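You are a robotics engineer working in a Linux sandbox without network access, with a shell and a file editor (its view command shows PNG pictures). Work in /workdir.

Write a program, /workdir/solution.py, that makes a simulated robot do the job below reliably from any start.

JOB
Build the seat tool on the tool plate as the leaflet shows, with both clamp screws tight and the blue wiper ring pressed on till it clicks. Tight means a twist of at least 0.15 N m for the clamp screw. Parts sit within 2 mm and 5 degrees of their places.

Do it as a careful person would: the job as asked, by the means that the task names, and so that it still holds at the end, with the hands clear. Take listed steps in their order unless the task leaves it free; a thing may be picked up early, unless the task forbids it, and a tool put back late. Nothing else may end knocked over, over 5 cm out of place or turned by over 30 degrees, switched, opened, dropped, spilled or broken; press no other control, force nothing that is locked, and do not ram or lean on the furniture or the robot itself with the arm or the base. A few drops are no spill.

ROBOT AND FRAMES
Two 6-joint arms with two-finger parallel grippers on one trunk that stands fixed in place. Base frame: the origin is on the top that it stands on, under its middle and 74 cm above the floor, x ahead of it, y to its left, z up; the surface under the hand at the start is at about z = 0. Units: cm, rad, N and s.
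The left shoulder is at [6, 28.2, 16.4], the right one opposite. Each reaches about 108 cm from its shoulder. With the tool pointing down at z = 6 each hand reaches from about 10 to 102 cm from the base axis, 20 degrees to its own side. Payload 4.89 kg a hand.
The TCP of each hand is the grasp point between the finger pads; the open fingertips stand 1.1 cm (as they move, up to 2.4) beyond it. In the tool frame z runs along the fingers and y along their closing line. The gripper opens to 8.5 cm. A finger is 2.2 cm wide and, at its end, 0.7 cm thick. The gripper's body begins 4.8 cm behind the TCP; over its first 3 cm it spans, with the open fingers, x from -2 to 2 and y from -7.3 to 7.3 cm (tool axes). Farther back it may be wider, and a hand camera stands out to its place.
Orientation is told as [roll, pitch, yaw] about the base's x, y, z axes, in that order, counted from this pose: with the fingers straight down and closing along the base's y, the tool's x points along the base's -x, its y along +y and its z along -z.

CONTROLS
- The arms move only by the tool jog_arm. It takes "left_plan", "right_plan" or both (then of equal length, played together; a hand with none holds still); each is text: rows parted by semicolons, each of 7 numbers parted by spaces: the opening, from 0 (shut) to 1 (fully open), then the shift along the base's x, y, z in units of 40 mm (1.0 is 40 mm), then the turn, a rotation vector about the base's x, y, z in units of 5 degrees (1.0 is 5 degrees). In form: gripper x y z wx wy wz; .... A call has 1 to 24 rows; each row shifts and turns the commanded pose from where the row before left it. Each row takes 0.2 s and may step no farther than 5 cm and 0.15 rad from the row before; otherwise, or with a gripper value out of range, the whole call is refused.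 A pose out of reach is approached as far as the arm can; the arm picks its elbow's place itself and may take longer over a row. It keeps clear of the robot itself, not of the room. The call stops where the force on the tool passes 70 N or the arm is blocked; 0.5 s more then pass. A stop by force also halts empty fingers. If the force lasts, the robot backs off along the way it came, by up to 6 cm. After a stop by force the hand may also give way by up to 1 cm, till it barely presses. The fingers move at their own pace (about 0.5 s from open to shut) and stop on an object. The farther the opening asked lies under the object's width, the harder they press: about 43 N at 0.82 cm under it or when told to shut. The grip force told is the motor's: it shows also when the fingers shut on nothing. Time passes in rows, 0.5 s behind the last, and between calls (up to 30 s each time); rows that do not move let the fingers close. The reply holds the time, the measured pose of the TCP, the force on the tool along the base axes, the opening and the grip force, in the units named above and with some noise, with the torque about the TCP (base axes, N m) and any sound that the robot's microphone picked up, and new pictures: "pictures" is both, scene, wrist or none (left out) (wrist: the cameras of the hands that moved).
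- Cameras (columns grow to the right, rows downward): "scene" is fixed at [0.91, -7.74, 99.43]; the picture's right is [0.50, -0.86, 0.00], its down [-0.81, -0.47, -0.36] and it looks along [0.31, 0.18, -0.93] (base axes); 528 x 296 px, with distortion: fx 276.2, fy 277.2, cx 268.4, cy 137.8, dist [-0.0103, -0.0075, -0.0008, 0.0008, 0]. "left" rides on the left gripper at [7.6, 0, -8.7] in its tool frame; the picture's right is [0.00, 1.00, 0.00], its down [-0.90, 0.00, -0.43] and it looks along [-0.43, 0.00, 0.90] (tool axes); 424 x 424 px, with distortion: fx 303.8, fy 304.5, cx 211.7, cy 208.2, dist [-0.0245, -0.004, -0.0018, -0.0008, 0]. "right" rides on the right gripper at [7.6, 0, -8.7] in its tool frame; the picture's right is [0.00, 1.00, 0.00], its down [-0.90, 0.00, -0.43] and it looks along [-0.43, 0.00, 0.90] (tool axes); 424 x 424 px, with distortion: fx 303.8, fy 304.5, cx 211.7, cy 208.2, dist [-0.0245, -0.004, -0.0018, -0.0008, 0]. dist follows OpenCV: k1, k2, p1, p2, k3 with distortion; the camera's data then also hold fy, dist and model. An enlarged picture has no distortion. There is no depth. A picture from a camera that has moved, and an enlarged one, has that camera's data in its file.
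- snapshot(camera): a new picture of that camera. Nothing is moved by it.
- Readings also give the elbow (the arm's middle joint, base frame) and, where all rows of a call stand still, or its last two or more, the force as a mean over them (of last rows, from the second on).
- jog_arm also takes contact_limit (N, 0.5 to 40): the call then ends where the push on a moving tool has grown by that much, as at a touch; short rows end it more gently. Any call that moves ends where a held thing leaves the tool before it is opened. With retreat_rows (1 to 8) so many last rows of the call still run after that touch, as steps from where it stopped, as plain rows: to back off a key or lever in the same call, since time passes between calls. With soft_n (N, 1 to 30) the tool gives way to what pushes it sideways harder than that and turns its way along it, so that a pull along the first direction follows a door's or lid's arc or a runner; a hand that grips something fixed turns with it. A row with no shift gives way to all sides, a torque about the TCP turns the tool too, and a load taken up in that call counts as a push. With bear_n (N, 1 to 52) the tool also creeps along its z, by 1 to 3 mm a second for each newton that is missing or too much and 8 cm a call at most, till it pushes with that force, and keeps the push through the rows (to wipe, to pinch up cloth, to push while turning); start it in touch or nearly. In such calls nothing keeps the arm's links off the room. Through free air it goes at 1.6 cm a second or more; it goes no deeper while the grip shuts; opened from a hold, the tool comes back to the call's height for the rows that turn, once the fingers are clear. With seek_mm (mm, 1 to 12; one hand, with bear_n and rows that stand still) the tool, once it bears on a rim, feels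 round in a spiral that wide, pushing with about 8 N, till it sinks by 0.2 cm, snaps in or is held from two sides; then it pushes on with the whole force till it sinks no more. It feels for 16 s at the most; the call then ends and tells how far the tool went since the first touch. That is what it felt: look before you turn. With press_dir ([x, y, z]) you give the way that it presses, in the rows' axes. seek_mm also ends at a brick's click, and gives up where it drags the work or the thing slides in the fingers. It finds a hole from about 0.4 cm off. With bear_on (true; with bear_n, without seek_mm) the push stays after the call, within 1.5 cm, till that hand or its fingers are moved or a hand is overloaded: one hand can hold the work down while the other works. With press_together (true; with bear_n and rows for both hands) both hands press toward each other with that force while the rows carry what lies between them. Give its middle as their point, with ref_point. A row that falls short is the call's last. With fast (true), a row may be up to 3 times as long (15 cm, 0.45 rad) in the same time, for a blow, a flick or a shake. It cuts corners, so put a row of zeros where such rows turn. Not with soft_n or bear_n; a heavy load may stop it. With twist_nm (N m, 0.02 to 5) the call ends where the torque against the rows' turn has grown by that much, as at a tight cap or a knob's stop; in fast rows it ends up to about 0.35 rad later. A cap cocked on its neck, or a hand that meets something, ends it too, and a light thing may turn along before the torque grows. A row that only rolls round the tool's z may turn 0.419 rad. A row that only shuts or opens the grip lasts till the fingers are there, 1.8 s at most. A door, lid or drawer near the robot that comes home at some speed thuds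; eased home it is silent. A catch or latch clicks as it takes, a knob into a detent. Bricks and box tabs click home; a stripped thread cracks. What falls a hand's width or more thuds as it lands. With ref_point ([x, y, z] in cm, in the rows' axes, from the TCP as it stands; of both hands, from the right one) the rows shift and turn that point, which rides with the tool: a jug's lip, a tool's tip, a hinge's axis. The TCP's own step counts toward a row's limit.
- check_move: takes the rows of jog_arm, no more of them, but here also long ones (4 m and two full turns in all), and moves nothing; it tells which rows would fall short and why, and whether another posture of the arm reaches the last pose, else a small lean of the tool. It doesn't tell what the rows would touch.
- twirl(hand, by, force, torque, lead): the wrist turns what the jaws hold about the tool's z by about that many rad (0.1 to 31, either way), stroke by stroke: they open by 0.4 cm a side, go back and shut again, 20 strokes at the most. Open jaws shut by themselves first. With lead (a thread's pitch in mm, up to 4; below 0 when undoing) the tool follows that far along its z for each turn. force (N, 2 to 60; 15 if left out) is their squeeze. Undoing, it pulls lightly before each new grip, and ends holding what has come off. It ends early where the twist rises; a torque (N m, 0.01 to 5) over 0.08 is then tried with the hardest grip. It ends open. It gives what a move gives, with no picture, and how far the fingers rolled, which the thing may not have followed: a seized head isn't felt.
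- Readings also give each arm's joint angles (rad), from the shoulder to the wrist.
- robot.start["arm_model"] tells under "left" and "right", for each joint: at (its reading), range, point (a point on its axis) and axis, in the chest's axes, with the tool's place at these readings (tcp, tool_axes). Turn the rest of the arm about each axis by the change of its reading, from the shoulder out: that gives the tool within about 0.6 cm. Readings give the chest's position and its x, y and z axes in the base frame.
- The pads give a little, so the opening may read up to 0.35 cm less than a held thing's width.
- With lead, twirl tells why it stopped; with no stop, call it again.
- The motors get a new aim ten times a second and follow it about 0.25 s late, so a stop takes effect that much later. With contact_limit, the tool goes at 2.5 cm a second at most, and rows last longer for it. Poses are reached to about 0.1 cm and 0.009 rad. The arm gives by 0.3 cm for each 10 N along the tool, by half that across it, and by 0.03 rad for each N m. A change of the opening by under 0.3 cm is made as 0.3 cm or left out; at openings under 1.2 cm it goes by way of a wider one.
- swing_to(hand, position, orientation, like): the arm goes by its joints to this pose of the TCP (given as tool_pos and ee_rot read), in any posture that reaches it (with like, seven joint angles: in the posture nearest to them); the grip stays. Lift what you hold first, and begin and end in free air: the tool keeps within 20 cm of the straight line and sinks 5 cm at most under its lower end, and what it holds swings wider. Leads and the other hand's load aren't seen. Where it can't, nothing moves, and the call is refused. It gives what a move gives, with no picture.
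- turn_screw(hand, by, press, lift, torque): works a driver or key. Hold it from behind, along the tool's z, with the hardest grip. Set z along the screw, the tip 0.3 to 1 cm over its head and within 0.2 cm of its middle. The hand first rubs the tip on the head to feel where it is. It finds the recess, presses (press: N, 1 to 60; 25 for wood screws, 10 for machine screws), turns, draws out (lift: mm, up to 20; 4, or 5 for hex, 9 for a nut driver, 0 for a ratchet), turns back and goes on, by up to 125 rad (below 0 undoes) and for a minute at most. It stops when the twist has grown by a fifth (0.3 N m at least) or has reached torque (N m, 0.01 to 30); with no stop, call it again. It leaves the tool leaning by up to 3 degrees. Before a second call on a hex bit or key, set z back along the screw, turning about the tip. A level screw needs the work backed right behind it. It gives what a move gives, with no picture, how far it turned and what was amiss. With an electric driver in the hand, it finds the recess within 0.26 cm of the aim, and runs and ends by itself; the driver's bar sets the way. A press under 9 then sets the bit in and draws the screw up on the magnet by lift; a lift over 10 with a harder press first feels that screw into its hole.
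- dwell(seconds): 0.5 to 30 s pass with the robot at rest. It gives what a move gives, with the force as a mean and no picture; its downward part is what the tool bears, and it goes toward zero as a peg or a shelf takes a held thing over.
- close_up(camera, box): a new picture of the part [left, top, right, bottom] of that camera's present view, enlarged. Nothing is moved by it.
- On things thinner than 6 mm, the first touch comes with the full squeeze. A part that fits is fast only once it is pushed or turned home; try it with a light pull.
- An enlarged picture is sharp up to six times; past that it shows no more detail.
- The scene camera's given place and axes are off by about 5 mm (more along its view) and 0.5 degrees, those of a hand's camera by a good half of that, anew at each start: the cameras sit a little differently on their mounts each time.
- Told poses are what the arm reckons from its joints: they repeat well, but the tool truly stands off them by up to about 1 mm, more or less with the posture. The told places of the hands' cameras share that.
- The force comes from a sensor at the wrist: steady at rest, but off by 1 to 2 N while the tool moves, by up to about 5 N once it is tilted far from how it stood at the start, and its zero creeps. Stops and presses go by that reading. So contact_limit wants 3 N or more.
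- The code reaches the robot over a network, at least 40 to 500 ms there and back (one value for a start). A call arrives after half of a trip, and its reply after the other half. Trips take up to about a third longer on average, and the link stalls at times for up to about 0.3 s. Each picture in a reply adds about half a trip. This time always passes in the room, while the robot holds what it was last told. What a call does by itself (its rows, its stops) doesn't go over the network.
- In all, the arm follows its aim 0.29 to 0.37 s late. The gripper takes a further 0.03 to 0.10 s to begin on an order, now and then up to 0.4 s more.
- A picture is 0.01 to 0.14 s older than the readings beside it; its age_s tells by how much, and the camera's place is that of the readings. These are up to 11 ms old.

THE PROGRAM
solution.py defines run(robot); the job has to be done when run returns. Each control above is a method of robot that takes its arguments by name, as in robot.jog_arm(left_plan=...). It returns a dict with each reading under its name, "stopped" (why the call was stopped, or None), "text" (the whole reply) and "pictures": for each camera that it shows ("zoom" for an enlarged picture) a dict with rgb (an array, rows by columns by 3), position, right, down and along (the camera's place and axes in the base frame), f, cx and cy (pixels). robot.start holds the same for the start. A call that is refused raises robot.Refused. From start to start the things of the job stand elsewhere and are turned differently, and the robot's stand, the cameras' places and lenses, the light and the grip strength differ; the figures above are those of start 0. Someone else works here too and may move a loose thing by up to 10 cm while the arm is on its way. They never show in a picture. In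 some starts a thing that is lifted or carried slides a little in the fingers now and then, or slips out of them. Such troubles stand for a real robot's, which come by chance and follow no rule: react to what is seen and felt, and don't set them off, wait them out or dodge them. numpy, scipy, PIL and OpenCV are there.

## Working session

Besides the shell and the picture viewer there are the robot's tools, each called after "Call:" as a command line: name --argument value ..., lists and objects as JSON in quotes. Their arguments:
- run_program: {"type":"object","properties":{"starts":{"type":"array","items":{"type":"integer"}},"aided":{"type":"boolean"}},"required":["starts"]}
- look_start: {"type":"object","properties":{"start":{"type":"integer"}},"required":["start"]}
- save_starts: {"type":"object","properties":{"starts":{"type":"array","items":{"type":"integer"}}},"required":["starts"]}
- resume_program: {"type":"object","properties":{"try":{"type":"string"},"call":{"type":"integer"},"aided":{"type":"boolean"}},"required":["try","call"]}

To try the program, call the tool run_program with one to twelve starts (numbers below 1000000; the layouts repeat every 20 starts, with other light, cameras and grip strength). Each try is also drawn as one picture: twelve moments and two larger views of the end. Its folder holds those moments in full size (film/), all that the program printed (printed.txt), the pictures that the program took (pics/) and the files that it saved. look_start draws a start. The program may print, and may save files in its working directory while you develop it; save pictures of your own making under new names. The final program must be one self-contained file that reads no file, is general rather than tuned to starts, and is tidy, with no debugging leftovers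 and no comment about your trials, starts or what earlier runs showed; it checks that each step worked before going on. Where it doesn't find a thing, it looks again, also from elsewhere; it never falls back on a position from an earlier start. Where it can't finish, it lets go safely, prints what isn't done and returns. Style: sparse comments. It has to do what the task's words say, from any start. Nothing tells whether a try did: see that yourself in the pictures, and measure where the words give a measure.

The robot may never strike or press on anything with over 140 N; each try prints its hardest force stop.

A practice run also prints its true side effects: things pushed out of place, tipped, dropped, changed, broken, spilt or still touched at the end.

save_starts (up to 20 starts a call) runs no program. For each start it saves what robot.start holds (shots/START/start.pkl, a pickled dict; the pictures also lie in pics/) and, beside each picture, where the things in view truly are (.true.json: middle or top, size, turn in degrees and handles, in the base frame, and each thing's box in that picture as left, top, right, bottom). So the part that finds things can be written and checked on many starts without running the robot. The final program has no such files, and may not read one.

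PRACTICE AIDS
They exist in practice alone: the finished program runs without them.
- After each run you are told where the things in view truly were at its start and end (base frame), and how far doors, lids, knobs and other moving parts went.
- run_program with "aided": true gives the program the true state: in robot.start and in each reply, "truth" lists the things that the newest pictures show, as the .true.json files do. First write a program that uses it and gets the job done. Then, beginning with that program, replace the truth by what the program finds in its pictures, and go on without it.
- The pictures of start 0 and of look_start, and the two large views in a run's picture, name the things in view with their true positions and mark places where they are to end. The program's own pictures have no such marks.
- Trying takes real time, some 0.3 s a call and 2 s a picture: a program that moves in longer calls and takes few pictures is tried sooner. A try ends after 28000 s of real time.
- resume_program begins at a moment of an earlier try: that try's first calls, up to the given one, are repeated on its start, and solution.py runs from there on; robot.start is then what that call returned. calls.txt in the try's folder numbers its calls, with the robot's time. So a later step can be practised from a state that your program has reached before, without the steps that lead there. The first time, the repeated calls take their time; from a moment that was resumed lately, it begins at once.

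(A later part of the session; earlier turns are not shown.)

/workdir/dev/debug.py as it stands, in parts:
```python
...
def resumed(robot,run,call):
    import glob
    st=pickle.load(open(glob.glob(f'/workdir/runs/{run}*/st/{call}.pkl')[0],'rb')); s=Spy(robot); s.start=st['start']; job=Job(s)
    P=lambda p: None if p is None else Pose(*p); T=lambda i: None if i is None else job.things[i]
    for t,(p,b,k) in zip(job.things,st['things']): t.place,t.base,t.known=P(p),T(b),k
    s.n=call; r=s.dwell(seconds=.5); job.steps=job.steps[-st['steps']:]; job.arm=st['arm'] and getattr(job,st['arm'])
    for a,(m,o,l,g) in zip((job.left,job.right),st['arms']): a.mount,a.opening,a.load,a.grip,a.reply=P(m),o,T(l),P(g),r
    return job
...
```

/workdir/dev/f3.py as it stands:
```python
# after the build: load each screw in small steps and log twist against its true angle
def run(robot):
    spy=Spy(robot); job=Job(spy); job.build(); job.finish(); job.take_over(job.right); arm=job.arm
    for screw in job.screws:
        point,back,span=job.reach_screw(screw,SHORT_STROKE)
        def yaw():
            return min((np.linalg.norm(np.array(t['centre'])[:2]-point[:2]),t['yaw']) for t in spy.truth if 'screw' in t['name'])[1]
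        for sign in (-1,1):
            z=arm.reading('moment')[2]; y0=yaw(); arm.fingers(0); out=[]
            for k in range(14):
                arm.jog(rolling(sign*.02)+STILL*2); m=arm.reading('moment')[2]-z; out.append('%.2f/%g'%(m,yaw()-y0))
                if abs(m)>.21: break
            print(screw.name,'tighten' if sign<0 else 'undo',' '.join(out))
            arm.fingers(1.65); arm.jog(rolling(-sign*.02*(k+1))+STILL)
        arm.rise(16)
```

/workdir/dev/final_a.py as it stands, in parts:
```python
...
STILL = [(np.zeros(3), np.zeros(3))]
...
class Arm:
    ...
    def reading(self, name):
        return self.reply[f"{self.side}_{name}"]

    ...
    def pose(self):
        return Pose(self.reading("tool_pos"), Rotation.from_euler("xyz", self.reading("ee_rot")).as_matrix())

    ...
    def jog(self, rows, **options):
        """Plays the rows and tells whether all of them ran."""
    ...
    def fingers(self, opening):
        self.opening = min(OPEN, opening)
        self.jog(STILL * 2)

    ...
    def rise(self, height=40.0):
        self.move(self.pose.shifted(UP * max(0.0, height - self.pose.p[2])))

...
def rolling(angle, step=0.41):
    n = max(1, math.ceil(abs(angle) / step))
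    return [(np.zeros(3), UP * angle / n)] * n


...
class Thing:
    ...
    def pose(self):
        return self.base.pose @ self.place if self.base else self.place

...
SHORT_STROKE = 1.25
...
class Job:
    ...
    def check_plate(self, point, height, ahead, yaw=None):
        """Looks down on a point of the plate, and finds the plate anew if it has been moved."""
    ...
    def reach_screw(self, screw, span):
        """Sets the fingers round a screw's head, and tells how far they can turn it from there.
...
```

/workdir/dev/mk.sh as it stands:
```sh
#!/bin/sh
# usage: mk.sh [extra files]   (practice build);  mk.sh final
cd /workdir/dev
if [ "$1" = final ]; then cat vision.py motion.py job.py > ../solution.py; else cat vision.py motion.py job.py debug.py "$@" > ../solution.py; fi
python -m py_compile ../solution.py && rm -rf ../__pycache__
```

```bash
cd /workdir; ls runs/035_start18; wc runs/035_start18/*.txt
```

```text
calls.txt
film
film.png
log.txt
ov
pics
printed.txt
solution.py
st
  606  2424 12242 runs/035_start18/calls.txt
  292  3254 19650 runs/035_start18/log.txt
    4    72   533 runs/035_start18/printed.txt
  902  5750 32425 total
```

```bash
cd /workdir; sed -n 128,175p runs/035_start18/log.txt | cut -c1-330; sed -n 225,312p runs/035_start18/calls.txt | cut -c1-200
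```

```text
    ov45 seated m 0.73 [26.01 4.69 2.75 y31.7 t0.3] true-est [-0.02  0.   -0.05] tilt 0
    seated -> True
#156 t196 tighten None
        T#160 clamp screw [32.6  8.8  4.2] turn -80.00 tilt 0
    ov46 check_plate m 0.58 [29.38 6.77 -0.00 y31.8 t0.0] 
    ov47 measure_screws m 0.69 [32.64 8.81 2.68 y31.8 t0.0] true-est [-0.04 -0.01  0.02] tilt 0
    ov48 measure_screws m 0.45 [26.09 4.73 2.73 y31.8 t0.0] true-est [-0.09 -0.03 -0.03] tilt 0
    measure_screws -> [2.68 2.73]
#162 t201 turn_screw first clamp screw 25.72 5.40 0.41
    turn_screw -> inf
#187 t262 turn_screw second clamp screw 28.24 5.40 0.41
        T#212 clamp screw [26.   4.7  3.8] turn -153.00 tilt 0
    turn_screw -> inf
        T#224 clamp screw [32.6  8.8  3.7] turn -121.00 tilt 0
    ov49 check_plate m 0.55 [29.38 6.78 -0.00 y31.9 t0.0] 
    ov50 measure_screws m 0.73 [32.64 8.83 2.19 y31.9 t0.0] true-est [-0.04 -0.03  0.01] tilt 0
    ov51 measure_screws m 0.42 [26.09 4.74 2.24 y31.9 t0.0] true-est [-0.09 -0.04 -0.04] tilt 0
    measure_screws -> [2.19 2.25]
#226 t341 turn_screw second clamp screw 10.00 1.25 0.10
      #251 t390 twist_nm=0.22 [26.14, 4.74, 7.01] F [-0.5, 0.6, 0.9] Mz -0.03 gap 1.16 30.6 stopped in row 7 (right hand): the torque grew by the amount asked 
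    turn_screw -> 5
#253 t393 turn_screw first clamp screw 10.00 1.25 0.10
      #280 t444 twist_nm=0.22 [32.63, 8.81, 7.03] F [0.5, 0.3, 0.8] Mz 0.0 gap 1.16 31.0 stopped in row 7 (right hand): the torque grew by the amount asked 
    turn_screw -> 5
#282 t447 turn_screw second clamp screw 10.00 1.25 0.10
      #295 t463 twist_nm=0.22 [26.11, 4.74, 7.13] F [-0.2, -0.4, 0.5] Mz 0.06 gap 1.16 30.7 stopped in row 8 (right hand): the torque grew by the amount asked 
    turn_screw -> 1
#297 t466 turn_screw first clamp screw 10.00 1.25 0.10
      #308 t481 twist_nm=0.22 [32.66, 8.81, 7.04] F [-0.1, 0.9, 0.1] Mz -0.01 gap 1.16 30.0 stopped in row 9 (right hand): the torque grew by the amount asked 
    turn_screw -> 1
    ov52 check_plate m 0.60 [29.37 6.73 -0.00 y31.9 t0.0] 
    ov53 measure_screws m 0.70 [32.62 8.78 2.16 y31.9 t0.0] true-est [-0.02  0.02 -0.06] tilt 0
    ov54 measure_screws m 0.73 [26.07 4.67 2.20 y31.9 t0.0] true-est [-0.07  0.03 -0.1 ] tilt 0
    measure_screws -> [2.16 2.2 ]
#315 t487 take_over left
    ov55 search m 0.72 [29.70 7.42 0.41 y31.8 t0.0] 
    ov56 learn_mount m 0.39 [29.39 6.94 -0.63 y31.9 t0.0] true-est [-0.09 -0.14  0.63] tilt 0
    ov57 learn_mount m 0.96 [29.85 7.26 0.48 y31.9 t0.1] true-est [-0.55 -0.46 -0.48] tilt 0
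    ov58 learn_mount m 0.96 [29.85 7.26 0.48 y31.9 t0.1] true-est [-0.55 -0.46 -0.48] tilt 0
    ov59 learn_mount m 0.41 [28.88 7.30 -0.30 y32.0 t0.2] true-est [ 0.42 -0.5   0.3 ] tilt 0
    ov60 learn_mount m 0.96 [29.12 7.43 0.49 y31.9 t0.1] true-est [ 0.18 -0.63 -0.49] tilt 0
    ov61 learn_mount m 0.96 [29.12 7.43 0.49 y31.9 t0.0] true-est [ 0.18 -0.63 -0.49] tilt 0
    ov62 learn_mount m 0.39 [29.52 7.76 -0.81 y31.9 t0.1] true-est [-0.21 -0.96  0.81] tilt 0
    ov63 learn_mount m 0.96 [29.33 7.28 0.64 y31.9 t0.1] true-est [-0.03 -0.48 -0.64] tilt 0
    ov64 learn_mount m 0.96 [29.33 7.28 0.64 y31.9 t0.1] true-est [-0.03 -0.48 -0.64] tilt 0
    ov65 learn_mount m 0.42 [29.33 6.93 -0.64 y32.0 t0.1] true-est [-0.03 -0.13  0.64] tilt 0
    ov66 learn_mount m 0.96 [28.69 6.83 0.46 y31.9 t0.2] true-est [ 0.61 -0.03 -0.46] tilt 0
    ov67 learn_mount m 0.96 [28.68 6.83 0.47 y31.9 t0.2] true-est [ 0.61 -0.03 -0.47] tilt 0
225 341.5 s close_up
226 341.8 s close_up
227 342.1 s check_move
228 345.5 s jog_arm
229 347.1 s jog_arm
230 348.2 s jog_arm
231 349.4 s jog_arm
232 350.6 s jog_arm
233 351.9 s jog_arm
234 353.1 s jog_arm
235 354.2 s jog_arm
236 355.4 s jog_arm
237 356.6 s jog_arm
238 358.1 s jog_arm
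239 362.1 s jog_arm
240 363.4 s jog_arm
241 365.4 s jog_arm
242 369.3 s jog_arm
243 370.9 s jog_arm
244 372.9 s jog_arm
245 376.8 s jog_arm
246 378.2 s jog_arm
247 380.1 s jog_arm
248 384.1 s jog_arm
249 385.6 s jog_arm
250 387.6 s jog_arm
251 390.5 s jog_arm
252 391.8 s jog_arm
253 393.2 s jog_arm
254 393.3 s check_move
255 395.1 s jog_arm
256 396.2 s jog_arm
257 397.4 s jog_arm
258 398.5 s jog_arm
259 399.7 s jog_arm
260 400.8 s jog_arm
261 402.0 s jog_arm
262 403.4 s jog_arm
263 404.5 s jog_arm
264 405.7 s jog_arm
265 406.8 s jog_arm
266 408.0 s jog_arm
267 409.6 s jog_arm
268 413.9 s jog_arm
269 415.1 s jog_arm
270 417.0 s jog_arm
271 421.0 s jog_arm
272 422.4 s jog_arm
273 424.4 s jog_arm
274 429.1 s jog_arm
275 430.5 s jog_arm
276 432.5 s jog_arm
277 438.4 s jog_arm
278 439.8 s jog_arm
279 441.8 s jog_arm
280 444.2 s jog_arm
281 445.4 s jog_arm
282 446.9 s jog_arm
283 447.0 s check_move
284 448.8 s jog_arm
285 450.0 s jog_arm
286 451.1 s jog_arm
287 452.3 s jog_arm
288 453.7 s jog_arm
289 454.8 s jog_arm
290 456.0 s jog_arm
291 457.1 s jog_arm
292 458.3 s jog_arm
293 459.5 s jog_arm
294 461.0 s jog_arm
295 463.4 s jog_arm
296 464.7 s jog_arm
297 466.1 s jog_arm
298 466.2 s check_move
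299 468.0 s jog_arm
300 469.1 s jog_arm
301 470.3 s jog_arm
302 471.4 s jog_arm
303 472.6 s jog_arm
304 473.8 s jog_arm
305 474.9 s jog_arm
306 476.3 s jog_arm
307 477.9 s jog_arm
308 480.8 s jog_arm
309 482.1 s jog_arm
310 483.5 s jog_arm
311 483.6 s check_move
312 486.9 s jog_arm
```

```bash
cd /workdir; for s in 15 16; do echo == $s; grep -n -A2 "turn_screw\|measure_screws ->" runs/035_start$s/log.txt | grep -v "^--" | cut -c1-260; done; ls runs/035_start18/..  | tail -5; sed -n 1,30p runs/012_start0/printed.txt | cut -c1-250
```

```text
== 15
134:    measure_screws -> [2.79 2.79]
135:#154 t244 turn_screw first clamp screw 31.32 5.40 0.41
136:    turn_screw -> inf
137:#187 t341 turn_screw second clamp screw 30.96 5.40 0.41
138-        T#212 clamp screw [20.4  2.6  3.8] turn -116.00 tilt 0
139:    turn_screw -> inf
140-        T#223 clamp screw [27.  -1.4  3.6] turn 53.00 tilt 0
141-    ov49 check_plate m 0.72 [23.76 0.51 -0.01 y-31.5 t0.0] 
144:    measure_screws -> [2.12 2.16]
145:#225 t436 turn_screw second clamp screw 10.00 1.25 0.10
146-      #243 t475 twist_nm=0.22 [20.45, 2.51, 7.08] F [0.0, -0.7, 1.3] Mz -0.02 gap 1.15 31.1 stopped in row 9 (right hand): the torque grew by the amount asked 
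147:    turn_screw -> 2
148:#245 t478 turn_screw first clamp screw 10.00 1.25 0.10
149-      #257 t499 twist_nm=0.22 [27.05, -1.52, 6.99] F [-0.7, -0.5, 0.0] Mz 0.0 gap 1.15 30.9 stopped in row 15 (right hand): the torque grew by the amount asked 
150:    turn_screw -> 1
151:#259 t502 turn_screw second clamp screw 10.00 1.25 0.10
152-      #270 t522 twist_nm=0.22 [20.44, 2.52, 7.02] F [-0.7, 0.5, 0.9] Mz 0.08 gap 1.19 31.2 stopped in row 11 (right hand): the torque grew by the amount asked 
153:    turn_screw -> 1
154:#272 t525 turn_screw first clamp screw 10.00 1.25 0.10
155-      #286 t547 twist_nm=0.22 [27.12, -1.51, 7.04] F [-1.5, -1.1, 0.0] Mz -0.08 gap 1.12 30.6 stopped in row 5 (right hand): the torque grew by the amount asked 
156:    turn_screw -> 1
157-    ov52 check_plate m 0.78 [23.72 0.46 -0.01 y-31.4 t0.0] 
158-    ov53 measure_screws m 0.75 [27.03 -1.56 2.10 y-31.4 t0.0] true-est [-0.03  0.06  0.  ] tilt 0
160:    measure_screws -> [2.11 2.15]
161-#293 t554 take_over left
162-    ov55 search m 0.76 [23.69 0.28 0.28 y-31.4 t0.0] 
== 16
133:    measure_screws -> [2.79 2.79]
134:#168 t286 turn_screw first clamp screw 30.98 5.40 0.41
135:    turn_screw -> inf
136:#196 t372 turn_screw second clamp screw 31.07 5.40 0.41
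137-        T#213 clamp screw [25.   7.4  3.8] turn -177.00 tilt 0
138:    turn_screw -> inf
139-        T#224 clamp screw [30.1  1.5  3.6] turn -126.00 tilt 0
140-    ov49 check_plate m 0.65 [27.56 4.46 -0.03 y-49.0 t0.0] 
143:    measure_screws -> [2.12 2.15]
144:#226 t461 turn_screw second clamp screw 10.00 1.25 0.10
145-      #239 t490 twist_nm=0.22 [25.02, 7.32, 7.01] F [0.2, 0.5, 0.5] Mz -0.09 gap 1.15 40.9 stopped in row 9 (right hand): the torque grew by the amount asked 
146:    turn_screw -> 1
147:#241 t494 turn_screw first clamp screw 10.00 1.25 0.10
148-      #252 t513 twist_nm=0.22 [30.09, 1.54, 7.03] F [0.8, 0.5, 0.3] Mz -0.19 gap 1.15 40.7 stopped in row 8 (right hand): the torque grew by the amount asked 
149:    turn_screw -> 1
150:#254 t517 turn_screw second clamp screw 10.00 1.25 0.10
151-      #262 t532 twist_nm=0.22 [24.92, 7.43, 7.04] F [0.5, 0.2, 0.3] Mz -0.19 gap 1.15 40.4 stopped in row 11 (right hand): the torque grew by the amount asked 
152:    turn_screw -> 1
153:#264 t535 turn_screw first clamp screw 10.00 1.25 0.10
154-      #273 t551 twist_nm=0.22 [30.06, 1.54, 7.03] F [0.6, 0.3, 0.5] Mz -0.22 gap 1.15 40.8 stopped in row 9 (right hand): the torque grew by the amount asked 
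155:    turn_screw -> 1
156-    ov52 check_plate m 0.70 [27.56 4.46 -0.03 y-49.0 t0.0] 
157-    ov53 measure_screws m 0.77 [30.10 1.52 2.10 y-49.0 t0.0] true-est [-0.   -0.02  0.  ] tilt 0
159:    measure_screws -> [2.13 2.15]
160-#280 t559 take_over left
161-    ov55 search m 0.75 [27.85 4.32 0.23 y-49.1 t0.0] 
034_start110
034_start111
035_start15
035_start16
035_start18
[[-2.96706, 2.96706], [-1.65806, 1.95477], [0.0, 0.0], [0.03491, 2.86234], [-1.15192, 4.76475], [-2.96706, 2.96706], [-3.05433, 3.05433]]
      truth [('plate', [21.0, 3.4, 1.4], 64.0, 0), ('clamp', [21.0, 3.4, 3.8], -115.0, 0), ('screw', [22.7, 6.9, 4.2], -24.0, 0), ('screw', [19.3, -0.1, 4.2], -25.0, 0)]
heads 0.69 [21.09 3.40 3.29 yaw 64.3 tilt 0.0] ['0.78 2.756', '0.79 2.776']
heads 0.71 [21.07 3.40 3.30 yaw 64.7 tilt 0.0] ['0.73 2.770', '0.78 2.760']
True
turn True [-0.03  0.01 -0.08] -131.85 [-0.8  0.  -0.1] [0.02, -0.12, 0.01] 1.16 197.90
back [-0.06  0.03  0.02] [ 0.  -0.4  0.1] [0.04, -0.01, -0.01] 1.64
turn True [-0.01  0.03 -0.09] -131.68 [-0.2  2.1 -2.7] [-0.22, -0.09, -0.02] 1.32 206.60
back [ 0.04 -0.05  0.13] [-0.2  0.9  0.1] [-0.15, -0.04, 0.0] 1.68
turn True [-0.01  0.04  0.04] -131.85 [-2.1  3.4 -0.4] [0.07, -0.07, -0.01] 1.16 215.00
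back [0.03 0.   0.1 ] [-0.3 -0.1  0.4] [-0.01, -0.05, 0.0] 1.64
turn True [ 0.   -0.01  0.05] -132.08 [-1.7  3.8 -0.2] [0.05, -0.01, 0.02] 1.32 222.80
back [ 0.04 -0.04  0.06] [-0.2  0.9  0.9] [-0.13, -0.04, -0.01] 1.68
turn True [ 0.    0.   -0.01] -131.97 [-3.2  2.8 -0.8] [0.01, -0.17, 0.02] 1.16 230.80
back [ 0.02 -0.01  0.04] [-0.3  0.7  0.2] [-0.11, -0.04, 0.0] 1.64
turn True [-0.02 -0.01 -0.04] -131.85 [-2.   3.3 -0.4] [0.08, 0.0, 0.01] 1.32 238.40
back [ 0.07 -0.07  0.06] [-0.7  0.3  0.2] [-0.06, -0.11, 0.0] 1.68
      truth [('plate', [21.0, 3.4, 1.4], 64.0, 0), ('clamp', [21.0, 3.3, 3.8], -116.0, 0), ('screw', [22.7, 6.9, 3.7], 172.0, 0), ('screw', [19.3, -0.2, 4.2], -25.0, 0)]
True
turn True [-0.02 -0.04 -0.03] -131.79 [-3.1 -2.3  0.2] [-0.01, 0.09, 0.01] 1.12 258.20
back [0.02 0.   0.05] [-1.   0.1  0.7] [-0.05, -0.14, -0.01] 1.64
turn True [-0.03  0.01 -0.03] -131.79 [-3.4 -2.2  0.4] [0.02, -0.1, 0.0] 1.32 265.60
back [0.01 0.06 0.05] [-0.1  1.  -0.1] [-0.14, 0.0, 0.0] 1.68
turn True [-0.01  0.   -0.02] -131.85 [-2.9 -1.7 -0.3] [-0.1, -0.04, 0.03] 1.12 273.10
back [0.09 0.04 0.18] [0.  0.4 0.7] [-0.07, 0.02, -0.02] 1.64
turn True [-0.04  0.05  0.06] -131.33 [-3.6  1.3  0.4] [0.03, -0.1, 0.0] 1.27 280.70
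back [ 0.11 -0.02  0.08] [-0.3  0.9  0.1] [-0.15, -0.05, -0.01] 1.64
turn True [-0.   -0.02 -0.02] -131.90 [-2.4 -1.3  0.2] [-0.06, 0.01, 0.0] 1.16 288.10
back [ 0.1  -0.02  0.08] [-0.2  0.7  0.3] [-0.12, -0.03, -0.01] 1.64
turn True [-0.02  0.05  0.  ] -131.67 [-2.2  2.   0.7] [-0.09, 0.14, -0.01] 1.27 295.70
```

```bash
cd /workdir; cut -c1-220 runs/013_start0/printed.txt | head -90; echo; cut -c1-400 runs/011_start0/printed.txt | head -40
```

```text
heads 0.73 [21.08 3.39 3.29 yaw 62.6 tilt 0.0] ['0.73 2.155', '0.81 2.168']
True
free [-0.5  0.7 -0.8] [-0.09, -0.07, 0.0]
shut [-0.1  1.2 -0.4] [-0.15, -0.04, -0.06] 1.25
-2.33 [ 0.   0.8 -0.5] [-0.14, -0.03, -0.06] 1.25 [64.0, -118.0, -45.0, -82.0]
-4.68 [-0.3  0.8  0.2] [-0.08, -0.05, -0.09] 1.25 [64.0, -118.0, -45.0, -82.0]
-7.08 [-0.8  0.2  0.3] [-0.08, -0.06, -0.11] 1.20 [64.0, -118.0, -45.0, -82.0]
-9.26 [-1.1  0.   0.7] [-0.04, -0.13, -0.1] 1.16 [64.0, -118.0, -45.0, -82.0]
-11.26 [-0.6  0.9 -0.6] [-0.16, -0.04, -0.04] 1.16 [64.0, -118.0, -45.0, -82.0]
-13.44 [-1.2 -0.3  0.8] [-0.1, -0.11, 0.12] 1.12 [64.0, -118.0, -45.0, -82.0]
-15.33 [0.2 1.9 0. ] [-0.19, -0.16, 0.24] 1.16 [64.0, -118.0, -45.0, -82.0]
-17.68 [ 0.   1.1 -0.5] [-0.23, -0.05, 0.33] 1.20 [64.0, -118.0, -45.0, -82.0]
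-19.92 [0.1 0.7 0. ] [-0.15, -0.19, 0.27] 1.20 [64.0, -118.0, -45.0, -82.0]
-17.17 [-0.2  0.4 -0.1] [0.01, 0.03, 0.09] 1.16 [64.0, -118.0, -45.0, -82.0]
-13.73 [-0.4  0.   0.5] [-0.09, 0.0, -0.08] 1.12 [64.0, -118.0, -45.0, -82.0]
-10.46 [-1.1  0.5  1.1] [-0.2, -0.07, -0.25] 1.16 [64.0, -118.0, -45.0, -82.0]
-7.25 [-0.9  1.6  0.1] [-0.12, -0.14, -0.3] 1.20 [64.0, -118.0, -45.0, -81.0]
-3.87 [ 0.1  0.8 -0.3] [-0.1, 0.0, -0.27] 1.20 [64.0, -118.0, -45.0, -81.0]
-0.44 [-0.5  0.5 -0.9] [-0.07, -0.06, -0.21] 1.25 [64.0, -118.0, -45.0, -80.0]
3.17 [-1.1  0.2 -0.4] [-0.06, -0.13, -0.22] 1.27 [64.0, -118.0, -45.0, -80.0]
6.61 [-0.7 -0.3 -0.5] [0.04, -0.12, -0.19] 1.27 [64.0, -118.0, -45.0, -80.0]
10.05 [-0.1  0.  -0.1] [-0.02, -0.01, -0.14] 1.27 [64.0, -118.0, -45.0, -79.0]
13.54 [-1.1  0.4  0.7] [-0.1, -0.16, -0.13] 1.32 [64.0, -118.0, -45.0, -79.0]
16.92 [-0.6 -0.2 -0.1] [0.01, -0.1, -0.12] 1.32 [64.0, -118.0, -45.0, -79.0]
20.36 [-0.2  0.6 -0.3] [-0.15, 0.1, -0.07] 1.32 [64.0, -118.0, -45.0, -79.0]
23.86 [-0.6  0.6 -0.2] [-0.13, 0.0, -0.07] 1.32 [64.0, -118.0, -45.0, -78.0]
27.35 [-0.3  0.8 -0.2] [-0.14, -0.01, -0.07] 1.32 [64.0, -118.0, -45.0, -78.0]
True
free [ 0.3  0.  -0.6] [-0.02, 0.02, -0.01]
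shut [ 0.2 -0.8  0. ] [0.01, -0.16, 0.04] 1.32
-2.56 [0.3 0.7 0.1] [-0.13, 0.0, 0.13] 1.32 [64.0, -118.0, -45.0, -78.0]
-5.48 [ 0.1  1.1 -0.9] [-0.16, -0.04, 0.16] 1.32 [64.0, -118.0, -45.0, -78.0]
-8.34 [0.  0.2 0.1] [-0.12, -0.08, 0.14] 1.32 [64.0, -118.0, -45.0, -78.0]
-11.38 [-0.8  0.3  0. ] [-0.1, -0.06, 0.04] 1.32 [64.0, -118.0, -45.0, -78.0]
-14.19 [ 0.4  0.7 -0.6] [-0.08, -0.1, 0.05] 1.32 [64.0, -118.0, -45.0, -78.0]
-17.22 [0.6 0.5 0.3] [-0.14, 0.06, 0.03] 1.27 [64.0, -118.0, -45.0, -78.0]
-19.97 [ 0.6 -0.2 -0.1] [-0.05, 0.11, -0.01] 1.27 [64.0, -118.0, -45.0, -78.0]
-22.84 [ 0.4  0.4 -0.4] [-0.02, 0.0, -0.03] 1.27 [64.0, -118.0, -45.0, -78.0]
-25.65 [ 0.6  0.6 -0.1] [-0.14, 0.07, -0.07] 1.25 [64.0, -118.0, -45.0, -78.0]
-28.63 [0.2 0.8 0. ] [-0.14, -0.01, -0.08] 1.20 [64.0, -118.0, -45.0, -78.0]
-31.66 [-0.2 -0.3 -0.4] [0.01, -0.04, -0.09] 1.20 [64.0, -118.0, -45.0, -78.0]
-34.35 [ 0.2 -0.3 -0.5] [0.06, 0.0, -0.04] 1.16 [64.0, -118.0, -45.0, -78.0]
-37.05 [ 0.2  0.  -0.4] [-0.07, 0.06, 0.12] 1.16 [64.0, -118.0, -45.0, -78.0]
-39.57 [ 0.2  0.4 -0.5] [-0.14, -0.08, 0.19] 1.16 [64.0, -118.0, -45.0, -78.0]
-42.32 [ 0.1  0.5 -0.9] [-0.13, -0.09, 0.27] 1.20 [64.0, -118.0, -46.0, -78.0]
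-45.36 [ 0.1 -0.2  0.3] [-0.08, -0.02, 0.25] 1.20 [64.0, -118.0, -47.0, -78.0]
-48.22 [0.3 0.5 0.4] [-0.17, 0.01, 0.23] 1.25 [64.0, -118.0, -47.0, -78.0]
-51.03 [-0.3  0.  -0.1] [-0.08, -0.09, 0.18] 1.25 [64.0, -118.0, -48.0, -78.0]
-53.95 [-0.1 -0.4 -0.2] [-0.02, -0.06, 0.22] 1.27 [64.0, -118.0, -48.0, -78.0]
-56.87 [ 0.6  0.4 -0.6] [-0.14, 0.03, 0.18] 1.27 [64.0, -118.0, -49.0, -78.0]
heads 0.72 [21.08 3.37 3.29 yaw 62.5 tilt 0.0] ['0.74 2.164', '0.76 2.149']

      truth [('clamp', [21.0, 3.4, 3.8], -115.0, 0), ('screw', [22.7, 6.9, 4.2], -24.0, 0), ('screw', [19.3, -0.1, 4.2], -25.0, 0), ('x key', [22.7, 6.9, 11.8], -124.0, 0)]
heads 0.20 [21.02 3.39 3.31 yaw 64.6 tilt 0.0] [(np.float64(0.55), np.float64(2.724)), (np.float64(0.71), np.float64(2.707))]
heads 0.20 [21.06 3.40 3.31 yaw 64.6 tilt 0.0] [(np.float64(0.54), np.float64(2.763)), (np.float64(0.76), np.float64(2.758))]
heads 0.11 [21.07 3.41 3.31 yaw 65.1 tilt 0.0] [(np.float64(0.05), np.float64(2.337)), (np.float64(0.05), np.float64(2.577))]
   #22 t260 turn_screw {'by': 3, 'press': 10, 'lift': 5, 'torque': 0.3} [22.76, 7.01, 17.02] F [-0.4, 0.0, -0.4] M [-0.01, -0.03, 0.0] gap 1.6 43.4 turned: 2.967
after 37.50 [22.79 6.95 5.55 yaw -73.7 tilt 0.2] [22.76 7.01 17.02 yaw 106.3 tilt 0.2]
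      truth [('clamp', [21.0, 3.4, 3.8], -115.0, 0), ('screw', [22.7, 6.9, 4.2], 167.0, 0), ('screw', [19.3, -0.1, 4.2], -25.0, 0), ('x key', [22.7, 6.9, 11.0], -74.0, 0)]
heads 0.18 [21.04 3.37 3.31 yaw 64.7 tilt 0.0] [(np.float64(0.51), np.float64(2.656)), (np.float64(0.72), np.float64(2.715))]
   #32 t324 turn_screw {'by': 20, 'press': 10, 'lift': 5, 'torque': 0.3} [22.69, 6.9, 17.25] F [-0.4, 0.0, -1.4] M [-0.03, -0.09, -0.01] gap 1.6 43.5 turned: 14.94
after 54.00 [22.67 6.77 5.78 yaw 107.6 tilt 0.8] [22.69 6.90 17.25 yaw -72.4 tilt 0.8]
      truth [('clamp', [21.0, 3.4, 3.8], -115.0, 0), ('screw', [22.7, 6.9, 3.9], 42.0, 0), ('screw', [19.3, -0.1, 4.2], -25.0, 0), ('x key', [22.7, 6.9, 11.2], 108.0, 1)]
heads 0.20 [21.04 3.37 3.31 yaw 64.7 tilt 0.0] [(np.float64(0.71), np.float64(2.386)), (np.float64(0.62), np.float64(2.724))]
   #46 t382 turn_screw {'by': 3, 'press': 10, 'lift': 5, 'torque': 0.3} [19.42, -0.09, 17.07] F [-0.2, 0.9, -0.6] M [-0.08, -0.2, -0.04] gap 1.6 42.4 turned: 2.985
after 38.50 [19.37 -0.06 5.60 yaw -74.8 tilt 0.6] [19.42 -0.09 17.07 yaw 105.2 tilt 0.6]
      truth [('clamp', [21.0, 3.4, 3.8], -115.0, 0), ('screw', [22.7, 6.9, 3.9], 42.0, 0), ('screw', [19.3, -0.1, 4.2], 164.0, 0), ('x key', [19.4, -0.2, 11.0], -75.0, 1)]
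heads 0.22 [21.04 3.38 3.31 yaw 64.6 tilt 0.0] [(np.float64(0.54), np.float64(2.37)), (np.float64(0.69), np.float64(2.64))]
   #59 t448 turn_screw {'by': 20, 'press': 10, 'lift': 5, 'torque': 0.3} [19.41, -0.15, 18.44] F [-0.1, 0.0, -1.3] M [-0.02, -0.04, 0.0] gap 1.6 42.4 turned: 7.714
after 51.70 [19.24 0.13 6.97 yaw 99.4 tilt 1.4] [19.41 -0.15 18.44 yaw -80.6 tilt 1.4]
      truth [('clamp', [21.0, 3.4, 3.8], -115.0, 0), ('screw', [22.7, 6.9, 3.9], 42.0, 0), ('screw', [19.3, -0.1, 4.0], -79.0, 0), ('x key', [19.3, 0.0, 11.4], 99.0, 1)]
heads 0.27 [21.07 3.41 3.31 yaw 64.7 tilt 0.0] [(np.float64(0.7), np.float64(2.385)), (np.float64(0.42), np.float64(2.45))]
```

```bash
cd /workdir; for r in 025 026; do for d in runs/${r}_start*; do echo "== $d: $(grep -h 'torque grew' $d/log.txt | sed -E 's/.*Mz ([-0-9.]+) gap ([0-9.]+) ([0-9.]+) stopped in row ([0-9]+).*/r\4:\1/' | tr '\n' ' ') | $(grep -h 'turn_screw ->' $d/log.txt | awk '{print $3}' | tr '\n' ' ') | $(grep -h 'measure_screws ->' $d/log.txt | tail -1| cut -c22-)"; done; done
```

```text
== runs/025_start10:  | False False  |  [2.15 2.2 ]
== runs/025_start12: r4:-0.25 r5:-0.07 r4:0.07  | False True True True  |  [2.14 2.34]
== runs/025_start13: r16:-0.06 r18:-0.16 r8:0.02  | False False False True True True  |  [2.12 2.18]
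== runs/025_start14: r19:-0.04  | False False True  |  [2.14 2.19]
== runs/025_start16: r11:-0.1 r19:-0.06 r3:0.03 r4:-0.17  | False False True True True True  |  [2.14 2.15]
== runs/025_start2: r4:-0.02  | False True  |  [2.14 2.12]
== runs/025_start3: r20:-0.11 r4:-0.01 r4:-0.18  | False False True True True  |  [2.14 2.16]
== runs/025_start4: r15:-0.03 r5:0.01 r8:-0.04  | False False True True True  |  [2.16 2.17]
== runs/025_start5: r7:-0.18 r10:-0.09 r8:0.05  | False False True True True  |  [2.14 2.16]
== runs/025_start6: r10:-0.03 r19:-0.14 r3:0.07  | False False True True True  |  [2.15 2.17]
== runs/025_start7: r7:-0.06 r18:0.06 r11:-0.08 r8:0.11 r4:0.04  | False False True True True True True  |  [2.15 2.26]
== runs/025_start8: r11:-0.01 r7:-0.19 r2:0.1  | False False False True True True  |  [2.13 2.14]
== runs/026_start17: r11:0.01 r10:-0.04 r12:-0.01 r12:-0.14  | inf inf 3 1 1 1  |  [2.09 2.2 ]
== runs/026_start18: r13:-0.01 r12:-0.05 r4:0.02 r4:0.0  | inf inf 2 2 1 1  |  [2.16 2.24]
== runs/026_start19: r6:-0.15 r7:-0.02 r6:0.04 r8:-0.12  | inf inf 4 5 1 1  |  [2.15 2.16]
== runs/026_start20: r11:-0.04 r14:-0.02 r3:0.05 r4:-0.1  | inf inf 1 1 1 1  |  [2.16 2.13]
== runs/026_start21: r10:-0.16 r6:0.01 r11:-0.01 r5:-0.19  | inf inf 3 2 1 1  |  [2.09 2.12]
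== runs/026_start22: r6:-0.18 r5:-0.2 r7:-0.22 r6:-0.18  | inf inf 6 1 1 1  |  [2.11 2.14]
== runs/026_start26: r6:-0.08 r6:-0.13 r7:0.05 r7:-0.09  | inf inf 2 2 1 1  |  [2.16 2.15]
== runs/026_start30: r14:-0.07 r4:0.09 r4:0.05 r4:-0.1 r4:0.07  | inf 7 4 1 1 1  |  [2.15 2.14]
== runs/026_start31: r13:-0.09 r7:0.11 r3:0.03 r8:-0.03  | inf inf 5 2 1 1  |  [2.09 2.15]
== runs/026_start32: r14:0.1 r4:-0.03 r14:-0.1 r4:-0.02 r4:-0.17  | inf inf inf 1 1 2 1 1  |  [2.15 2.18]
== runs/026_start34: r8:-0.01 r6:-0.03 r10:0.03 r7:-0.16  | inf inf 2 2 1 1  |  [2.14 2.19]
== runs/026_start35: r10:-0.02 r14:-0.03 r11:0.02 r5:-0.08  | inf inf 4 1 1 1  |  [2.1  2.17]
```

```bash
cd /workdir; ls runs/035_start18/st | tr '\n' ' '; echo; grep -h "torque grew" runs/02[56]*/log.txt runs/03*/log.txt | sed -E 's/.*gap [0-9.]+ ([0-9.]+) stopped.*/\1/' | sort -n | awk '{a[NR]=$1} END{print a[1],a[5],a[int(NR/4)],a[int(NR/2)],a[NR]}'
cat > dev/f4.py <<'EOF'
def yaw_of(spy,point):
    return min((np.linalg.norm(np.array(t['centre'])[:2]-point[:2]),t['yaw']) for t in spy.truth if 'screw' in t['name'])[1]
def run(robot):
    job=resumed(robot,'035_start18',315); spy=_SPY[0]; arm=job.arm
    for screw in job.screws:
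        point,back,span=job.reach_screw(screw,SHORT_STROKE)
        arm.jog(rolling(back)+STILL)
        z=arm.reading('moment')[2]; y0=yaw_of(spy,point); arm.fingers(0); out=[]
        print(screw.name,'free',z,'yaw',y0,'shut',arm.reading('moment')[2],arm.gap,arm.reading('grasp_force'))
        for k in range(25):
            arm.jog(rolling(-.05)+STILL*2); m=arm.reading('moment')[2]-z; out.append('%.2f/%.2f/%g'%(m,arm.gap,yaw_of(spy,point)-y0))
        print(' '.join(out)); print(arm.reply['text'])
        arm.fingers(1.65); arm.rise(16)
EOF
dev/mk.sh f4.py
```

```text
0.pkl 105.pkl 125.pkl 136.pkl 156.pkl 162.pkl 187.pkl 226.pkl 25.pkl 253.pkl 282.pkl 297.pkl 315.pkl 339.pkl 359.pkl 383.pkl 396.pkl 40.pkl 412.pkl 431.pkl 445.pkl 464.pkl 477.pkl 493.pkl 59.pkl 72.pkl 89.pkl 
27.2 29.6 30.8 33.5 44.1
```

Call:
resume_program --try "035_start18" --call 315 --aided true

```text
start 18: the program ran to its end; ended at 599 s after 82 calls; force stops 0; side effects: none; picture: runs/036_start18/film.png
truly, at the start (base frame, cm): tool plate middle [29.3, 6.8, 1.4], turned 32.0 degrees; bronze guide bush middle [28.6, 25.8, 3.0], turned -90.0 degrees; oval clamp middle [21.6, 33.8, 1.8], turned -90.0 degrees; seat mandrel middle [28.5, -9.1, 4.4], turned -91.0 degrees; brass setting ring middle [21.6, -17.0, 1.6], turned -91.0 degrees; blue wiper ring middle [21.7, -9.0, 1.0], turned -91.0 degrees; seat tool leaflet middle [54.0, 1.7, 13.3], turned -82.0 degrees; yellow hex key middle [29.0, 35.4, 6.2], turned -90.0 degrees; mandrel tray middle [25.0, -13.0, 1.0], turned -91.0 degrees
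truly, at the end (base frame, cm): tool plate middle [29.3, 6.8, 1.4], turned 32.0 degrees; bronze guide bush middle [29.4, 6.8, 3.3], turned -48.0 degrees; oval clamp middle [29.4, 6.8, 3.8], turned -150.0 degrees; seat mandrel middle [28.5, -9.1, 4.4], turned -91.0 degrees; brass setting ring middle [21.6, -17.0, 1.6], turned -91.0 degrees; clamp screw middle [32.6, 8.8, 3.6], turned -80.0 degrees; clamp screw middle [26.0, 4.7, 3.6], turned 135.0 degrees; blue wiper ring middle [21.7, -9.0, 1.0], turned -91.0 degrees; mandrel tray middle [25.0, -13.0, 1.0], turned -91.0 degrees; seat tool leaflet middle [54.0, 1.7, 13.3], turned -82.0 degrees; bush tray middle [25.0, 31.0, 2.4], turned -90.0 degrees; yellow hex key middle [29.0, 35.4, 6.2], turned -90.0 degrees
first clamp screw free 0.01 yaw 134.0 shut -0.01 1.32 30.7
0.10/1.32/0 -0.06/1.32/0 0.08/1.32/0 0.01/1.32/0 0.02/1.28/0 0.02/1.28/0 -0.01/1.28/0 -0.02/1.24/0 -0.05/1.20/0 -0.05/1.16/0 0.06/1.12/0 0.06/1.16/0 0.07/1.16/0 0.12/1.16/0 0.04/1.16/0 0.06/1.16/0 0.07/1.16/0 0.11/1.20/0 0.14/1.20/0 0.14/1.20/0 0.14/1.20/0 0.15/1.20/0 0.16/1.20/0 0.16/1.24/0 0.16/1.24/0
time: 537.9
left_tool_pos: [17.04, 17.0, 65.99]
left_ee_rot: [0.0, 0.204, -0.302]
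left_wrist_force: [-0.6, -0.3, 0.0]
left_mean force: [-0.49, -0.18, -0.11]
left_moment: [0.05, -0.09, 0.0]
left_finger_gap: 8.53
left_grasp_force: 0.1
left_joint angles: [0.585, -0.08, 0.0, 0.656, 0.379, 1.515, 0.278]
left_elbow: [2.69, 43.3, 58.8]
right_tool_pos: [32.59, 8.81, 7.08]
right_ee_rot: [-0.001, -0.002, -0.061]
right_wrist_force: [-0.4, 0.5, 0.9]
right_mean force: [-0.39, 0.69, 1.06]
right_moment: [-0.06, -0.04, 0.17]
right_finger_gap: 1.24
right_grasp_force: 31.4
right_joint angles: [0.853, 0.37, 0.0, 1.883, 2.253, 1.573, 0.915]
right_elbow: [15.59, -29.9, 56.0]
right joints allow a turn about the tool's z of: [2.094, -3.84]
chest position: [-0.01, 0.02, 16.41]
chest axes: [[1.0, 0.0, 0.0], [0.0, 1.0, 0.0], [0.0, 0.0, 1.0]]
second clamp screw free 0.0 yaw 134.0 shut -0.01 1.32 31.0
-0.01/1.28/0 0.00/1.28/0 -0.01/1.28/1 -0.06/1.24/1 -0.08/1.24/1 -0.10/1.20/1 -0.03/1.16/1 0.09/1.12/1 0.19/1.16/1 0.26/1.20/1 0.22/1.20/1 0.20/1.24/1 0.21/1.28/1 0.19/1.28/1 0.18/1.28/1 0.14/1.32/1 0.14/1.32/1 0.11/1.32/1 0.08/1.32/1 0.05/1.32/1 0.04/1.32/1 0.00/1.28/1 0.00/1.28/1 -0.05/1.28/1 -0.04/1.24/1
time: 595.6
left_tool_pos: [17.04, 17.0, 65.99]
left_ee_rot: [0.0, 0.204, -0.302]
left_wrist_force: [-0.5, 0.1, 0.1]
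left_mean force: [-0.46, -0.07, 0.07]
left_moment: [0.0, -0.08, 0.01]
left_finger_gap: 8.53
left_grasp_force: 0.1
left_joint angles: [0.585, -0.08, 0.0, 0.656, 0.379, 1.515, 0.278]
left_elbow: [2.69, 43.3, 58.8]
right_tool_pos: [26.1, 4.67, 7.1]
right_ee_rot: [-0.002, 0.002, -0.071]
right_wrist_force: [0.4, 0.4, 0.3]
right_mean force: [-0.42, 0.05, 1.04]
right_moment: [-0.12, -0.03, -0.04]
right_finger_gap: 1.24
right_grasp_force: 31.1
right_joint angles: [0.897, 0.239, 0.0, 2.068, 2.306, 1.571, 0.969]
right_elbow: [11.81, -33.71, 57.69]
right joints allow a turn about the tool's z of: [2.094, -4.014]
chest position: [-0.01, 0.02, 16.41]
chest axes: [[1.0, 0.0, 0.0], [0.0, 1.0, 0.0], [0.0, 0.0, 1.0]]
```

```bash
cd /workdir; cat > dev/f4.py <<'EOF'
def yaw_of(spy,point):
    return min((np.linalg.norm(np.array(t['centre'])[:2]-point[:2]),t['yaw']) for t in spy.truth if 'screw' in t['name'])[1]
def run(robot):
    job=resumed(robot,'035_start18',315); spy=_SPY[0]; arm=job.arm
    job.check_plate([0,0,4],14,6); print([t for t in spy.truth if 'screw' in t['name']])
    for lap in range(2):
      for screw in job.screws:
        point,back,span=job.reach_screw(screw,SHORT_STROKE)
        arm.jog(rolling(back)+STILL)
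        z=arm.reading('moment')[2]; y0=yaw_of(spy,point); h0=arm.pose.yaw; arm.fingers(0); out=[]
        print(screw.name,'free',z,'yaw',y0,'hand',round(math.degrees(h0)),'shut',arm.reading('moment')[2],arm.gap,arm.reading('grasp_force'),yaw_of(spy,point))
        for k in range(40):
            arm.jog(rolling(-.05)+STILL); m=arm.reading('moment')[2]-z; out.append('%.0f:%.2f/%.2f/%g'%(math.degrees(arm.pose.yaw-h0),m,arm.gap,yaw_of(spy,point)-y0))
            if k>3 and arm.gap>1.26 and m>.1 and lo<1.18: break
            lo=min(arm.gap,lo) if k else arm.gap
        print(' '.join(out))
        arm.fingers(1.65); print('open',[yaw_of(spy,s.pose.p) for s in job.screws]); arm.rise(10)
EOF
dev/mk.sh f4.py
```

```text
(no output)
```

Call:
resume_program --try "035_start18" --call 315 --aided true

```text
start 18: the program ran to its end; ended at 649 s after 134 calls; force stops 0; side effects: none; picture: runs/037_start18/film.png
truly, at the start (base frame, cm): tool plate middle [29.3, 6.8, 1.4], turned 32.0 degrees; bronze guide bush middle [28.6, 25.8, 3.0], turned -90.0 degrees; oval clamp middle [21.6, 33.8, 1.8], turned -90.0 degrees; seat mandrel middle [28.5, -9.1, 4.4], turned -91.0 degrees; brass setting ring middle [21.6, -17.0, 1.6], turned -91.0 degrees; blue wiper ring middle [21.7, -9.0, 1.0], turned -91.0 degrees; seat tool leaflet middle [54.0, 1.7, 13.3], turned -82.0 degrees; yellow hex key middle [29.0, 35.4, 6.2], turned -90.0 degrees; mandrel tray middle [25.0, -13.0, 1.0], turned -91.0 degrees
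truly, at the end (base frame, cm): tool plate middle [29.3, 6.8, 1.4], turned 32.0 degrees; bronze guide bush middle [29.4, 6.8, 3.3], turned -48.0 degrees; oval clamp middle [29.4, 6.7, 3.8], turned -150.0 degrees; seat mandrel middle [28.5, -9.1, 4.4], turned -91.0 degrees; brass setting ring middle [21.6, -17.0, 1.6], turned -91.0 degrees; clamp screw middle [32.6, 8.8, 3.6], turned -80.0 degrees; clamp screw middle [26.0, 4.7, 3.6], turned 135.0 degrees; blue wiper ring middle [21.7, -9.0, 1.0], turned -91.0 degrees; mandrel tray middle [25.0, -13.0, 1.0], turned -91.0 degrees; seat tool leaflet middle [54.0, 1.7, 13.3], turned -82.0 degrees; bush tray middle [25.0, 31.0, 2.4], turned -90.0 degrees; yellow hex key middle [29.0, 35.4, 6.2], turned -90.0 degrees
[{'name': 'clamp screw', 'centre': [32.6, 8.8, 3.6], 'size': [1.3, 1.3, 3.0], 'yaw': -56.0, 'tilt': 0, 'foot_top_z': [2.1, 5.1]}, {'name': 'clamp screw', 'centre': [26.0, 4.7, 3.6], 'size': [1.3, 1.3, 3.0], 'yaw': 134.0, 'tilt': 0, 'foot_top_z': [2.1, 5.1]}]
first clamp screw free 0.0 yaw -56.0 hand 67 shut -0.06 1.32 30.7 -56.0
-3:0.11/1.32/-1 -5:0.02/1.32/-1 -8:-0.03/1.32/-2 -11:0.04/1.32/-2 -14:-0.03/1.28/-2 -17:0.01/1.28/-2 -20:-0.01/1.28/-2 -23:-0.02/1.24/-1 -25:-0.06/1.20/0 -29:-0.02/1.16/2 -31:0.07/1.16/2 -34:0.01/1.16/1 -37:0.08/1.16/-1 -40:0.20/1.16/-3 -43:0.08/1.16/-6 -45:0.06/1.16/-8 -48:0.13/1.16/-11 -51:0.16/1.20/-14 -54:0.19/1.20/-16 -57:0.17/1.20/-19 -59:0.16/1.20/-21 -62:0.20/1.20/-22 -65:0.20/1.24/-23 -68:0.19/1.24/-24 -71:0.18/1.24/-24 -74:0.16/1.28/-24
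open [-80.0, 134.0]
second clamp screw free 0.01 yaw 134.0 hand 67 shut -0.04 1.32 30.6 134.0
-3:-0.01/1.28/0 -6:-0.06/1.28/0 -9:-0.02/1.28/0 -11:-0.07/1.24/0 -14:-0.05/1.24/1 -17:-0.07/1.20/1 -20:-0.05/1.16/1 -23:0.09/1.12/1 -25:0.20/1.16/1 -28:0.29/1.20/1 -31:0.24/1.20/1 -34:0.22/1.24/1 -37:0.21/1.28/1
open [-80.0, 135.0]
first clamp screw free 0.0 yaw -80.0 hand 68 shut 0.1 1.16 30.7 -80.0
-3:0.21/1.20/-1 -5:0.23/1.20/-1 -8:0.25/1.24/-1 -11:0.22/1.24/-1 -14:0.22/1.28/-1 -17:0.17/1.28/-1 -20:0.15/1.28/-1 -23:0.14/1.32/0 -25:0.11/1.32/0 -28:0.10/1.32/0 -31:0.09/1.32/0 -34:0.06/1.32/0 -37:0.03/1.28/0 -40:0.00/1.28/0 -43:0.00/1.28/0 -46:-0.02/1.24/0 -49:-0.04/1.24/0 -52:-0.06/1.20/0 -54:-0.04/1.16/0 -57:0.07/1.16/0 -60:0.19/1.16/0 -63:0.25/1.20/-1 -65:0.26/1.20/-1 -68:0.24/1.24/-1 -71:0.21/1.24/-1 -74:0.20/1.28/-1
open [-80.0, 135.0]
second clamp screw free 0.02 yaw 135.0 hand 68 shut -0.01 1.32 31.0 135.0
-3:-0.01/1.28/0 -6:-0.02/1.28/0 -8:-0.04/1.28/0 -12:-0.05/1.24/0 -14:-0.07/1.24/0 -17:-0.10/1.20/0 -20:-0.08/1.16/0 -23:0.05/1.16/0 -25:0.15/1.16/0 -28:0.28/1.20/0 -31:0.21/1.20/0 -34:0.20/1.24/0 -37:0.18/1.28/0
open [-80.0, 135.0]
```

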